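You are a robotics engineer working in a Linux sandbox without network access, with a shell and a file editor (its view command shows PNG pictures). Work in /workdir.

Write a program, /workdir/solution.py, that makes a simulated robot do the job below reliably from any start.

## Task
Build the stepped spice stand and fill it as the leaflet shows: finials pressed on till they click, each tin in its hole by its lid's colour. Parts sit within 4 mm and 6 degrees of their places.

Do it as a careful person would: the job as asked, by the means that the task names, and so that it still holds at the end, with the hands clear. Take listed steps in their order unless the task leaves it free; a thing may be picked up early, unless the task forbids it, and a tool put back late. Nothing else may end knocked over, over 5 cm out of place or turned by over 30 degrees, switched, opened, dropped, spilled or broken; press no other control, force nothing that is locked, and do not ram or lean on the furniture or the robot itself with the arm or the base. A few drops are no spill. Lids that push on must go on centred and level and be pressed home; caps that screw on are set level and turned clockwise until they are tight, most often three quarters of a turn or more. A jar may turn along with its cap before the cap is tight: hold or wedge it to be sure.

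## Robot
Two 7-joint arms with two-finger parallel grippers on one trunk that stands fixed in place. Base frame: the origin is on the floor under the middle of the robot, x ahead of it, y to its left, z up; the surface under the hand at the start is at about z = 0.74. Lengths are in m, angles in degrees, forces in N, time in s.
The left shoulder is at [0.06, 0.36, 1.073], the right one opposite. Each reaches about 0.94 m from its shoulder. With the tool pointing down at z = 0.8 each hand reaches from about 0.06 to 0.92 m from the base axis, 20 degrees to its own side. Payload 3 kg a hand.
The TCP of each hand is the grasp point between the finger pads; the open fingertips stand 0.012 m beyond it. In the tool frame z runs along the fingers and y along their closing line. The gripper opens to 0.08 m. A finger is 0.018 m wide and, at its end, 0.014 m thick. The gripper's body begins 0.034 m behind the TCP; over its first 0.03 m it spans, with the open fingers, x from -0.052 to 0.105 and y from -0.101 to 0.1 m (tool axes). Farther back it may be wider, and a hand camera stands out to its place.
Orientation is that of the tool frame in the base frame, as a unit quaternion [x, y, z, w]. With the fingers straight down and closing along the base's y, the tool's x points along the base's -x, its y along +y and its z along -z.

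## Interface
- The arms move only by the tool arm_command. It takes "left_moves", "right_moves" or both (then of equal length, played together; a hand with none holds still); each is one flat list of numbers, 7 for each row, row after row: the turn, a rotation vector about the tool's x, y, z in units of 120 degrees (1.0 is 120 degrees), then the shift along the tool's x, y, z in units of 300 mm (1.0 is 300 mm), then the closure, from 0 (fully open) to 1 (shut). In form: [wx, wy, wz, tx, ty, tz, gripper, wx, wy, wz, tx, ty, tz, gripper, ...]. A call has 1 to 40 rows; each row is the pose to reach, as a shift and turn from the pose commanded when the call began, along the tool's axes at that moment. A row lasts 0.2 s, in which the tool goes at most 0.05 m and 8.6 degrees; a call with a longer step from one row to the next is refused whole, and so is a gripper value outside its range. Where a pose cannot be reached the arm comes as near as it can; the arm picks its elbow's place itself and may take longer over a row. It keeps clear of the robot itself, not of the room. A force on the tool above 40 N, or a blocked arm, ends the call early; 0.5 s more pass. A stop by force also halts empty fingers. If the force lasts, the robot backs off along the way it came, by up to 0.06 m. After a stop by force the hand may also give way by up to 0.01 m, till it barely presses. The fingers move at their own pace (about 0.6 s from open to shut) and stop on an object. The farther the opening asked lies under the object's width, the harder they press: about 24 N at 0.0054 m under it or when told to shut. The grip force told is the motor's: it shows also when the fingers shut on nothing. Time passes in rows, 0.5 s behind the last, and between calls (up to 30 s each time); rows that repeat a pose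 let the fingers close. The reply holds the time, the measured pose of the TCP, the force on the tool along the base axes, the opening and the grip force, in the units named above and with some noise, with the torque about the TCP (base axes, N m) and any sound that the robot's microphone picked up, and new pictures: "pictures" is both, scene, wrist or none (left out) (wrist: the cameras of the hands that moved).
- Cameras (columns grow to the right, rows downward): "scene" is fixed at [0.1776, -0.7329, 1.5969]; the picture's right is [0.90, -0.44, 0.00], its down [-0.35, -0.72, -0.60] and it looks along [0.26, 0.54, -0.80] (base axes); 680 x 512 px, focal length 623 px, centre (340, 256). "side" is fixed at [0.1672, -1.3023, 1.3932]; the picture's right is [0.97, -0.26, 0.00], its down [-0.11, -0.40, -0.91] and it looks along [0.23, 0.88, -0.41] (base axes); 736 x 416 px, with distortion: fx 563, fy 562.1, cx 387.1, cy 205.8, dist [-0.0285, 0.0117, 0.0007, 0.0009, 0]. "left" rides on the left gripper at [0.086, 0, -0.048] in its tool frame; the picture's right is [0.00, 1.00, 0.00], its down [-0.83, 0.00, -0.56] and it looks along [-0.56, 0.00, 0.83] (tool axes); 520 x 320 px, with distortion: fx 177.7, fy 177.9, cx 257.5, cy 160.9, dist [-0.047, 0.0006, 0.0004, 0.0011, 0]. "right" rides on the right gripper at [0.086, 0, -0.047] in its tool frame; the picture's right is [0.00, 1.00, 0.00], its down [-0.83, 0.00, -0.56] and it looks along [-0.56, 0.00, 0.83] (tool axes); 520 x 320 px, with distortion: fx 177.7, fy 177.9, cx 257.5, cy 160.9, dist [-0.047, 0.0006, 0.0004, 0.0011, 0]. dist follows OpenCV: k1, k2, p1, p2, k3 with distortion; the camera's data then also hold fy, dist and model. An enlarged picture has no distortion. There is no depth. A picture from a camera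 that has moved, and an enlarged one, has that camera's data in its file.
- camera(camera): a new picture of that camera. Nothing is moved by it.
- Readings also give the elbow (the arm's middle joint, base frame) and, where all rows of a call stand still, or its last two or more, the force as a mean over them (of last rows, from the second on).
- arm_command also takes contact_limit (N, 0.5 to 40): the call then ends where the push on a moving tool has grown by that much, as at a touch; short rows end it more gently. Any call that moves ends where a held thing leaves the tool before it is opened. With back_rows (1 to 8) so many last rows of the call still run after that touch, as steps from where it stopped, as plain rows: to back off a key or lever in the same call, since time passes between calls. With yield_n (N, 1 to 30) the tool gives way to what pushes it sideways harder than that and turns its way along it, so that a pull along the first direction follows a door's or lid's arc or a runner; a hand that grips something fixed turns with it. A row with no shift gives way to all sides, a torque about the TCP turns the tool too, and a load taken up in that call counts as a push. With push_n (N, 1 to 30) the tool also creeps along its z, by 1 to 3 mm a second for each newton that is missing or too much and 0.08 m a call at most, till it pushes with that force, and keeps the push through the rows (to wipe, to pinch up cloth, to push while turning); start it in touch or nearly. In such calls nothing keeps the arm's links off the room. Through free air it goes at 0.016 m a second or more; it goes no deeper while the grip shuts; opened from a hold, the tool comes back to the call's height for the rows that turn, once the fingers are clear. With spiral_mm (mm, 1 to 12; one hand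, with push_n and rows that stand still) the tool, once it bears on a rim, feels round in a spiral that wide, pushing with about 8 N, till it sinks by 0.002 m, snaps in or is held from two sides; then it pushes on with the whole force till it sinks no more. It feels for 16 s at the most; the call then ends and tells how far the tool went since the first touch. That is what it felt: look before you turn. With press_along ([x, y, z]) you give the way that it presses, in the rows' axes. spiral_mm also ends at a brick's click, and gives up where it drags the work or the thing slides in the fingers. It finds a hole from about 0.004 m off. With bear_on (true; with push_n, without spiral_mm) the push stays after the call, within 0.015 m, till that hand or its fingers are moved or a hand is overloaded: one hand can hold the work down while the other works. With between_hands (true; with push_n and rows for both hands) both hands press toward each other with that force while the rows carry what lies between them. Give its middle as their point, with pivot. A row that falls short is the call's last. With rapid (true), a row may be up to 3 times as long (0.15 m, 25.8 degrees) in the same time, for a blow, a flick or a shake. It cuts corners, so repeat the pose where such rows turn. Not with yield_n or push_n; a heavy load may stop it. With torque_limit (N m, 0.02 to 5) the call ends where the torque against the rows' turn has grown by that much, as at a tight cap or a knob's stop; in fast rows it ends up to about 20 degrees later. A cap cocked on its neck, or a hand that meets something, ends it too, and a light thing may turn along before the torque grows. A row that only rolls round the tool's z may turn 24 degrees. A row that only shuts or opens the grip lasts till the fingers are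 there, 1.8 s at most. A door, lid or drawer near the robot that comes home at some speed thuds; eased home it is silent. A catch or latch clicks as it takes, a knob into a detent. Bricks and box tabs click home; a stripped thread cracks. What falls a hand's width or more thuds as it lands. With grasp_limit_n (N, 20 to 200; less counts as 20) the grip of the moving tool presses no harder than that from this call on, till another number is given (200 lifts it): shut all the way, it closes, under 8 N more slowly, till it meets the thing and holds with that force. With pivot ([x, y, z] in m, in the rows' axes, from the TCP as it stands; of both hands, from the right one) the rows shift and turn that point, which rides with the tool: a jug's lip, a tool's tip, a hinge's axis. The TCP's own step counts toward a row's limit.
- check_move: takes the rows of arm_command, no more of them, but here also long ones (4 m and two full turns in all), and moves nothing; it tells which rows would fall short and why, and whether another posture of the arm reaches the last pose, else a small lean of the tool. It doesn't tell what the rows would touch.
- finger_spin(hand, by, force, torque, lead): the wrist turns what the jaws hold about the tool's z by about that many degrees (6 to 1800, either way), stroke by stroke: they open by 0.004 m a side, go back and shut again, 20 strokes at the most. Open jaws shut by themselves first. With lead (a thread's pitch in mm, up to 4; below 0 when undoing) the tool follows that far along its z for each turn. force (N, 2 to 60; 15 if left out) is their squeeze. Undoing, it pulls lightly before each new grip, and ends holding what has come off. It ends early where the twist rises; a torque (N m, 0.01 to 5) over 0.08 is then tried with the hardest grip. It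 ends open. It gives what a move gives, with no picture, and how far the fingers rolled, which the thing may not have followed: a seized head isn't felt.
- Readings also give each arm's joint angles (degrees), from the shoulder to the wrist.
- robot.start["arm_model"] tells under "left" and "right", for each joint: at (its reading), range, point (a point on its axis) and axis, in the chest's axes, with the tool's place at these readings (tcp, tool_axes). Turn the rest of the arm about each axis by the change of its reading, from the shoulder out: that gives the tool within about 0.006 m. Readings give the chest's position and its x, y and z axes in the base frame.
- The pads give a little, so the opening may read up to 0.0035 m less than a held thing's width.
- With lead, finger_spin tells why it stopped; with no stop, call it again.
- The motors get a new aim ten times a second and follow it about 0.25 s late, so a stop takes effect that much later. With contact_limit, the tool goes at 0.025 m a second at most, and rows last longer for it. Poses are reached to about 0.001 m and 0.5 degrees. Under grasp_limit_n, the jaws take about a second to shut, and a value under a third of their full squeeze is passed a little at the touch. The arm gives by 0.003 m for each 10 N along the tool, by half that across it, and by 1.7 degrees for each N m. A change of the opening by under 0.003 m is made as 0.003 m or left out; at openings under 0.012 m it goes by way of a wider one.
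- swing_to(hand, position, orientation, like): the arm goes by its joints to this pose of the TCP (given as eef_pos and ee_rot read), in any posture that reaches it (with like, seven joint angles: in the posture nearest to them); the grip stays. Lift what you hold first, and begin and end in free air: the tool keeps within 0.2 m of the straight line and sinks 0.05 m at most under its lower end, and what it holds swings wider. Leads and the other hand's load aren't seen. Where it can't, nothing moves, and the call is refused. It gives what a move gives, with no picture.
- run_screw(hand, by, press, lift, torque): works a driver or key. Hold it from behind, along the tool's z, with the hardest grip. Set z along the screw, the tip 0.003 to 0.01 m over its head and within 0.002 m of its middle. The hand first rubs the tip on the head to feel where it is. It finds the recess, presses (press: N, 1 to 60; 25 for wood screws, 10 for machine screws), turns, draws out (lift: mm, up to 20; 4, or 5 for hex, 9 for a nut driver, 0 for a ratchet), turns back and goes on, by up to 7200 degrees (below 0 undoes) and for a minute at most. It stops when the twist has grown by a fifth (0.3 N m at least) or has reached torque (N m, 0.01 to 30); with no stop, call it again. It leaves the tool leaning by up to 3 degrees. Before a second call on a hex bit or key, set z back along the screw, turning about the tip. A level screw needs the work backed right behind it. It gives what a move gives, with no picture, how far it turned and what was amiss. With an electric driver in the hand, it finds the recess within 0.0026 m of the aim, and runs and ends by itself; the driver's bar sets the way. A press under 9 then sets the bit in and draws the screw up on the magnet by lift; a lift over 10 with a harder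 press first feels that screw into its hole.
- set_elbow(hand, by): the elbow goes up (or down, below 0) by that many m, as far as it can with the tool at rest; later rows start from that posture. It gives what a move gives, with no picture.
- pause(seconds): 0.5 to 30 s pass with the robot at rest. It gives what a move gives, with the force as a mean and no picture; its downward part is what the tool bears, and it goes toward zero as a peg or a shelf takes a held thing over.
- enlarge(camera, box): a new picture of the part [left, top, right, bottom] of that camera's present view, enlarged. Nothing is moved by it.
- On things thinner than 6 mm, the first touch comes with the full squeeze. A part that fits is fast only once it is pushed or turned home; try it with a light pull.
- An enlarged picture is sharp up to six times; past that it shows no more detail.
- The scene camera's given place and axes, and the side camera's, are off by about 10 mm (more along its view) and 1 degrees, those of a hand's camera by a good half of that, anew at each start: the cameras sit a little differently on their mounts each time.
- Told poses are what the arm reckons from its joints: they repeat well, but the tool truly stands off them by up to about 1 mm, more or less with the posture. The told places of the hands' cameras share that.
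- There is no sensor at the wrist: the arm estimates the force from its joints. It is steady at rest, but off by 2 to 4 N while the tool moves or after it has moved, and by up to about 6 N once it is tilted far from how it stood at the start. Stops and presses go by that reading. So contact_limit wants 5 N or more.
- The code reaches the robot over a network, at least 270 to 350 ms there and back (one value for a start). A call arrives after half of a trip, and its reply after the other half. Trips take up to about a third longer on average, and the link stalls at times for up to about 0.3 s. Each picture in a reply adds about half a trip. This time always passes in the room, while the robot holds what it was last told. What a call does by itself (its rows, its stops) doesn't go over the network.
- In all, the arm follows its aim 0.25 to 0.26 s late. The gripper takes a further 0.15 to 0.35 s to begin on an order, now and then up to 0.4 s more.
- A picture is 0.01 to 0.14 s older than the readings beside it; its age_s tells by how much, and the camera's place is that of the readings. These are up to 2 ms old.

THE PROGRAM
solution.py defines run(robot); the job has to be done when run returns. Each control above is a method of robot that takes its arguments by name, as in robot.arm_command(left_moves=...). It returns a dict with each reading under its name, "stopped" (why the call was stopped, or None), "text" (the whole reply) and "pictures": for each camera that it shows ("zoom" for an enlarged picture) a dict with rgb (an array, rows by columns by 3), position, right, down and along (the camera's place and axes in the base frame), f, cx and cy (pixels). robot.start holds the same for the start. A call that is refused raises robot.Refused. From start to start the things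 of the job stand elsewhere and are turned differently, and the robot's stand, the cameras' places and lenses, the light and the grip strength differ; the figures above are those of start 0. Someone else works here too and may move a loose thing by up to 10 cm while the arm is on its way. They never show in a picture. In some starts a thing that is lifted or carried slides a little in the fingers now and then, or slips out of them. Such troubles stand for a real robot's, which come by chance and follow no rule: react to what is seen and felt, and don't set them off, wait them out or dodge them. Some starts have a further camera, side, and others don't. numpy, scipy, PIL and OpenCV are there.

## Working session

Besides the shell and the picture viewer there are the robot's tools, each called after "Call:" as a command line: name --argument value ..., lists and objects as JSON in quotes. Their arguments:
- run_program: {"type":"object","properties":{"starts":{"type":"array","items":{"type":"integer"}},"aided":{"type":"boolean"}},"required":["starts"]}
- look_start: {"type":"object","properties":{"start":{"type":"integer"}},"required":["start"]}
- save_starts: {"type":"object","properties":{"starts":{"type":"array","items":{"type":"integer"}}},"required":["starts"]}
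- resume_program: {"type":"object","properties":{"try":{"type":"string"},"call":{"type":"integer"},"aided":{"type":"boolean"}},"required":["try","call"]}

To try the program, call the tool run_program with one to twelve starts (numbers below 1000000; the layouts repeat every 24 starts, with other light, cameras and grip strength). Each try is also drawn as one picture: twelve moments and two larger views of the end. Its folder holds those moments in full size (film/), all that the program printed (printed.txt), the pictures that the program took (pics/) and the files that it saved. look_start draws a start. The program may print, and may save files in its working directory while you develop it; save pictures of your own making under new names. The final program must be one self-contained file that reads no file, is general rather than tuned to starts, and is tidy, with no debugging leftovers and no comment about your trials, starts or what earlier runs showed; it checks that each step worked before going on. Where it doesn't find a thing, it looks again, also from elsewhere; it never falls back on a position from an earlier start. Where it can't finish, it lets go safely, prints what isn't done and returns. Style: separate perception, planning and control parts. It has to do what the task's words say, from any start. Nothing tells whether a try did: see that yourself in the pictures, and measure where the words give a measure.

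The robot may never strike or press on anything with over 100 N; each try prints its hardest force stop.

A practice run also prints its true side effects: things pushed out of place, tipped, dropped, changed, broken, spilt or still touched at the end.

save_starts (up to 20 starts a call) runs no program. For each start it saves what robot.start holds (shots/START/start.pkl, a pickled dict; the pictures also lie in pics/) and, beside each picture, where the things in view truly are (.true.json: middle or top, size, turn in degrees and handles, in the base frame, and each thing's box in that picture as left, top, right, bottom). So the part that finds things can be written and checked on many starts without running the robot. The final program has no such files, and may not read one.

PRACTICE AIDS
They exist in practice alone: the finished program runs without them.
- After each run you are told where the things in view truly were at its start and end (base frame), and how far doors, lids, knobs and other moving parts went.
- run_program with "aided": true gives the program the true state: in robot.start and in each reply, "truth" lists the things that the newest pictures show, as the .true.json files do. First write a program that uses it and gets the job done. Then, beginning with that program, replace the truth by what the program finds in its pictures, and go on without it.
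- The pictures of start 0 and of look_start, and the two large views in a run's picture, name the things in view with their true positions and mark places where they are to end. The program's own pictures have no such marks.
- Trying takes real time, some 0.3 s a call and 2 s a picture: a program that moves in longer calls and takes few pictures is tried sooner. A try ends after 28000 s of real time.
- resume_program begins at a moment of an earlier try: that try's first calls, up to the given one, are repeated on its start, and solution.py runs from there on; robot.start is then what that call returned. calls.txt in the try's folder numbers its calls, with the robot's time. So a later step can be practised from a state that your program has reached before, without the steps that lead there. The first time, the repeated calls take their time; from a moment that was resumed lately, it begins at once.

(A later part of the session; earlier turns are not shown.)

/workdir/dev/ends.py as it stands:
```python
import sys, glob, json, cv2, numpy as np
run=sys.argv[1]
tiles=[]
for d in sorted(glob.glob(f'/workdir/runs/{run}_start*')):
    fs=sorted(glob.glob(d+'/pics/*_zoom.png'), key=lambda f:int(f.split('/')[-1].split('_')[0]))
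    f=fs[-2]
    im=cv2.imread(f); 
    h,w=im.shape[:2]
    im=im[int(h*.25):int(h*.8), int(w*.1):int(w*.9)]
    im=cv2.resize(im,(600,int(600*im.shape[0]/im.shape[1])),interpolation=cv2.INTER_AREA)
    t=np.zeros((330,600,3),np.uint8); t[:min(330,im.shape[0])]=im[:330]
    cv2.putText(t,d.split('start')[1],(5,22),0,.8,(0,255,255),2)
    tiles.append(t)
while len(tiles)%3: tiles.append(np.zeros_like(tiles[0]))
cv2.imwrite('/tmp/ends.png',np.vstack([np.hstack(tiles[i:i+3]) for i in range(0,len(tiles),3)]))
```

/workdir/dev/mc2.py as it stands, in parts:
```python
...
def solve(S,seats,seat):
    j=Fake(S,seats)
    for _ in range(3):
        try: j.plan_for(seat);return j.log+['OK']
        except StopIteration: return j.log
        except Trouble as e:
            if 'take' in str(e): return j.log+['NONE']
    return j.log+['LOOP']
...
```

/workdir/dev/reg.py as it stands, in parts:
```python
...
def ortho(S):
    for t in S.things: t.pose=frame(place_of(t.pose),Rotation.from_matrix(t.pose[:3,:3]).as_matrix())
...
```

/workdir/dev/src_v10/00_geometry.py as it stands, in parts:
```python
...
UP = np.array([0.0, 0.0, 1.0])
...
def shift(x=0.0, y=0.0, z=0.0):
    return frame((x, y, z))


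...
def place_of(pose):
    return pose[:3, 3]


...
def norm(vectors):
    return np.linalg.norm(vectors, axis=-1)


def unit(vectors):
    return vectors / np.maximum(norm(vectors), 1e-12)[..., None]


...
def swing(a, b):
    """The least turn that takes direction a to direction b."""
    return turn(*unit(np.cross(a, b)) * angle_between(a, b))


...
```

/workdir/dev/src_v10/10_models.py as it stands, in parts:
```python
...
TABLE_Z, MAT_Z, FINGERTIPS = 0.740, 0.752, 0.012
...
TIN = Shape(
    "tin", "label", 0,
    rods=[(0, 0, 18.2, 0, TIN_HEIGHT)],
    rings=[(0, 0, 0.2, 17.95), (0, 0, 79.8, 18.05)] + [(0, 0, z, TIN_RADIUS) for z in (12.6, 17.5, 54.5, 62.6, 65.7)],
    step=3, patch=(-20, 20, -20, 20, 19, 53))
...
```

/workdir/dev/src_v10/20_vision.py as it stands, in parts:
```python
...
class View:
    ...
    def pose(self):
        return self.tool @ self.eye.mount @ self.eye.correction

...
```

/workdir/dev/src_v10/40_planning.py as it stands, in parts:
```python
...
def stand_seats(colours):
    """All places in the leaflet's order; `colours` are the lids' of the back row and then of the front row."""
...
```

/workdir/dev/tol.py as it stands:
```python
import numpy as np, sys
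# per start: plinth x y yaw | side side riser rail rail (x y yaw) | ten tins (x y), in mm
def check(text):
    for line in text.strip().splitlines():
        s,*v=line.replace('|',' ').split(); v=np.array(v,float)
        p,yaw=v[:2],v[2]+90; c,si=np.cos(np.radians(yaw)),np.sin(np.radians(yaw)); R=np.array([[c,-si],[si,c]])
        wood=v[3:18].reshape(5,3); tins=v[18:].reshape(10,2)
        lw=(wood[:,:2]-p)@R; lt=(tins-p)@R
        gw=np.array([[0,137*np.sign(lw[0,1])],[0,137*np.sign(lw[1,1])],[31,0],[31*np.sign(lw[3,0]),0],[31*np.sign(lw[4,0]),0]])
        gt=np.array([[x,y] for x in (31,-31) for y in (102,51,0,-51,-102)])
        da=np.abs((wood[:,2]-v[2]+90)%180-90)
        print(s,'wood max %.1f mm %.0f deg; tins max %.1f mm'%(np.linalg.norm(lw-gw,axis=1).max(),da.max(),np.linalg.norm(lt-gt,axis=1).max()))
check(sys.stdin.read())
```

```bash
cd /workdir/dev; cat > /tmp/x.py <<'EOF'
from mc2 import *
ORDER='green brown red teal blue orange yellow black white purple'.split()
def setup():
    v,S=dbg('079_start132',119);ortho(S)
    T={t.colour:t for t in S.things if t.shape is TIN}
    for c in('black','white','purple'): S.stand.remove(T[c])
    T['black'].pose=shift(.364,.075,MAT_Z);T['white'].pose=shift(.572,.133,MAT_Z)
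    ax=unit(np.array([-.92,-.39,.23]));p=swing(UP,ax);p[:3,3]=np.array([.388,.047,.779])-.04*ax;T['purple'].pose=p
    seats=stand_seats(ORDER)
    for seat in seats:
        for t in S.stand:
            if t.shape is seat.shape and norm(place_of(t.pose)-place_of(S.stand[0].pose@seat.pose))<.005: seat.thing=t
    return S,seats,T
S,seats,T=setup()
print(solve(S,seats,seats[-1]))
EOF
time ./py /tmp/x.py
```

```text
['NONE']
real	0m15.508s
user	0m15.122s
sys	0m0.059s
```

```bash
cd /workdir; python3 dev/ends.py 081; python3 dev/tol.py <<'EOF'
155 371 -63 -93|376 73 -92 364 -199 -93 401 -64 -93 339 -62 -93 400 -64 -93|405 37 402 -13 401 -63 398 -115 395 -165 344 40 342 -11 339 -61 337 -112 335 -163
157 417 -118 -90|417 19 -90 417 -256 -90 448 -119 90 449 -118 90 387 -118 -90|450 -16 449 -67 449 -119 449 -170 449 -221 387 -17 386 -66 387 -118 387 -169 387 -220
158 534 -13 -89|532 124 -89 536 -150 -89 565 -12 91 503 -13 91 565 -13 -89|563 88 563 38 565 -12 566 -64 567 -115 503 88 503 37 504 -13 504 -64 505 -115
159 489 -13 -89|487 124 -89 492 -151 -89 520 -13 -89 521 -12 91 459 -14 -89|519 90 520 40 521 -12 523 -62 523 -113 457 87 457 37 459 -14 461 -64 461 -116
160 488 -144 -89|485 -6 -89 490 -280 -89 520 -143 -89 519 -142 91 457 -143 -89|517 -40 518 -91 519 -143 520 -194 521 -244 456 -42 456 -91 458 -142 459 -193 460 -244
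161 515 -44 -90|515 94 -90 515 -180 -90 546 -43 -90 485 -43 90 547 -42 90|547 60 546 8 546 -43 547 -93 547 -143 485 58 485 8 486 -43 485 -95 485 -144
162 388 -78 -90|389 59 -90 389 -216 -90 420 -78 90 359 -78 90 420 -78 -90|421 24 421 -27 421 -77 421 -130 421 -180 358 24 359 -26 360 -78 359 -129 359 -180
163 458 -24 -90|457 113 -90 460 -161 -90 490 -23 91 428 -24 91 490 -23 -89|488 79 489 28 490 -24 490 -74 491 -125 427 79 428 28 429 -24 429 -74 429 -125
164 489 -9 -89|487 127 -89 490 -147 -90 520 -8 91 457 -10 91 519 -9 -89|517 92 518 42 520 -9 519 -59 520 -111 456 92 457 41 457 -10 458 -61 458 -112
165 483 -15 -93|476 -151 -93 491 122 -93 515 -16 86 453 -13 87 515 -17 87|520 86 517 35 514 -16 512 -68 510 -119 459 89 456 38 453 -13 451 -65 447 -115
166 364 -93 -90|363 43 -90 363 -231 -90 394 -93 -90 394 -94 90 333 -93 -90|394 7 394 -44 394 -95 393 -146 393 -196 333 9 334 -42 334 -94 334 -144 334 -194
EOF
for d in runs/080_start* runs/081_start*; do cmp -s $d/solution.py solution.py || echo "differs $d"; done
echo slips $(cat runs/08[01]_start*/printed.txt | grep -c slipped) in $(grep -l slipped runs/08[01]_start*/printed.txt | wc -l) tries; cat runs/08[01]_start*/printed.txt | grep -v slipped | sed 's/^[a-z ]*: //' | sort | uniq -c
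```

```text
155 wood max 2.3 mm 1 deg; tins max 2.7 mm
157 wood max 1.0 mm 0 deg; tins max 2.0 mm
158 wood max 0.5 mm 0 deg; tins max 1.8 mm
159 wood max 1.2 mm 0 deg; tins max 2.6 mm
160 wood max 1.5 mm 0 deg; tins max 2.8 mm
161 wood max 2.2 mm 0 deg; tins max 3.2 mm
162 wood max 2.0 mm 0 deg; tins max 3.0 mm
163 wood max 2.0 mm 1 deg; tins max 2.2 mm
164 wood max 1.7 mm 1 deg; tins max 2.0 mm
165 wood max 1.2 mm 1 deg; tins max 1.8 mm
166 wood max 1.4 mm 0 deg; tins max 2.8 mm
slips 33 in 12 tries
      1 no way to bring the green tin to its place
      1 purple tin
      2 the fingers missed the orange tin
      5 the finial isn't where it was
      1 the left arm fell short
      1 the purple tin isn't where it was
      2 the riser block isn't where it was
     23 the stand is built and filled
```

View /tmp/ends.png

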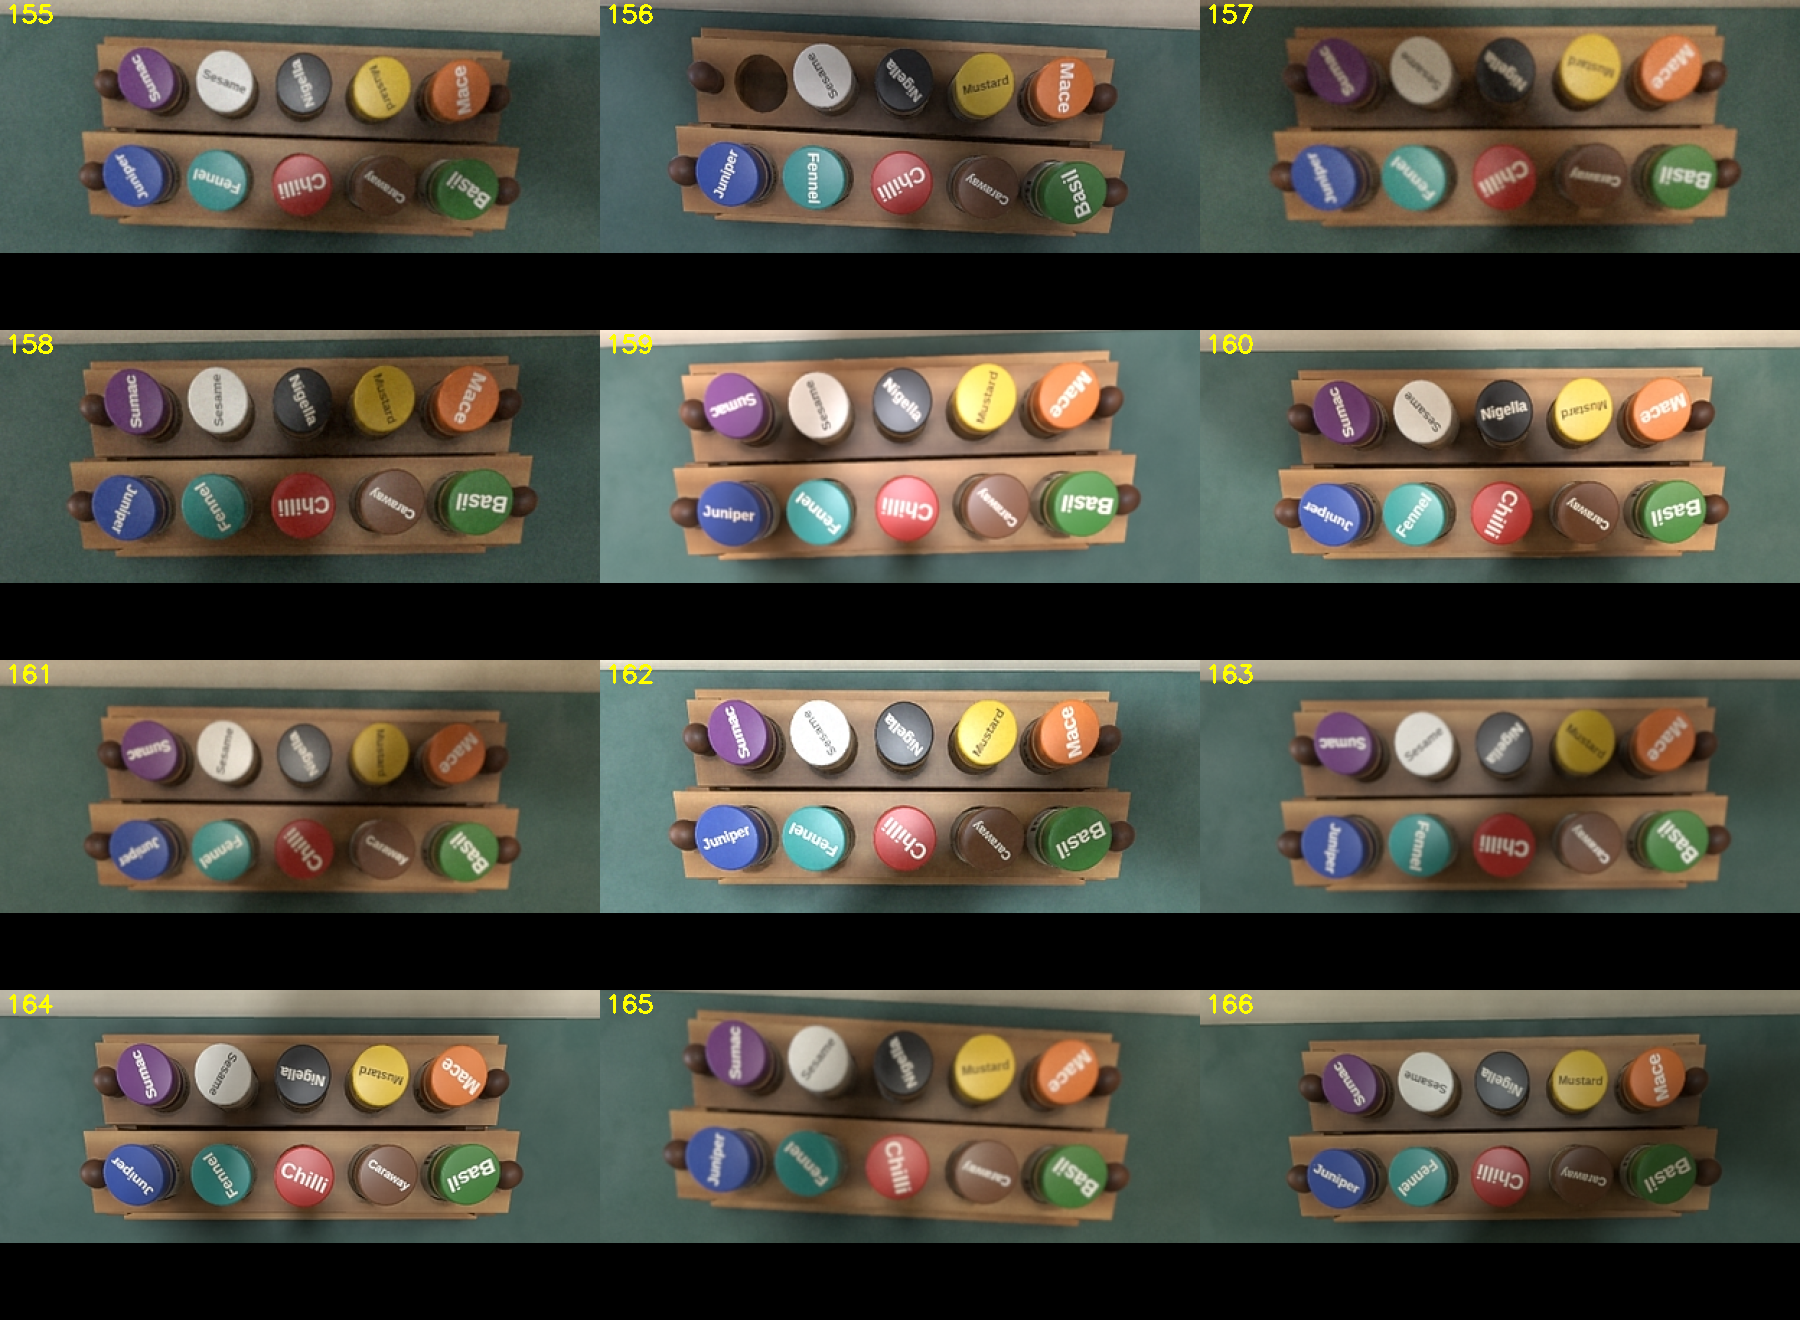

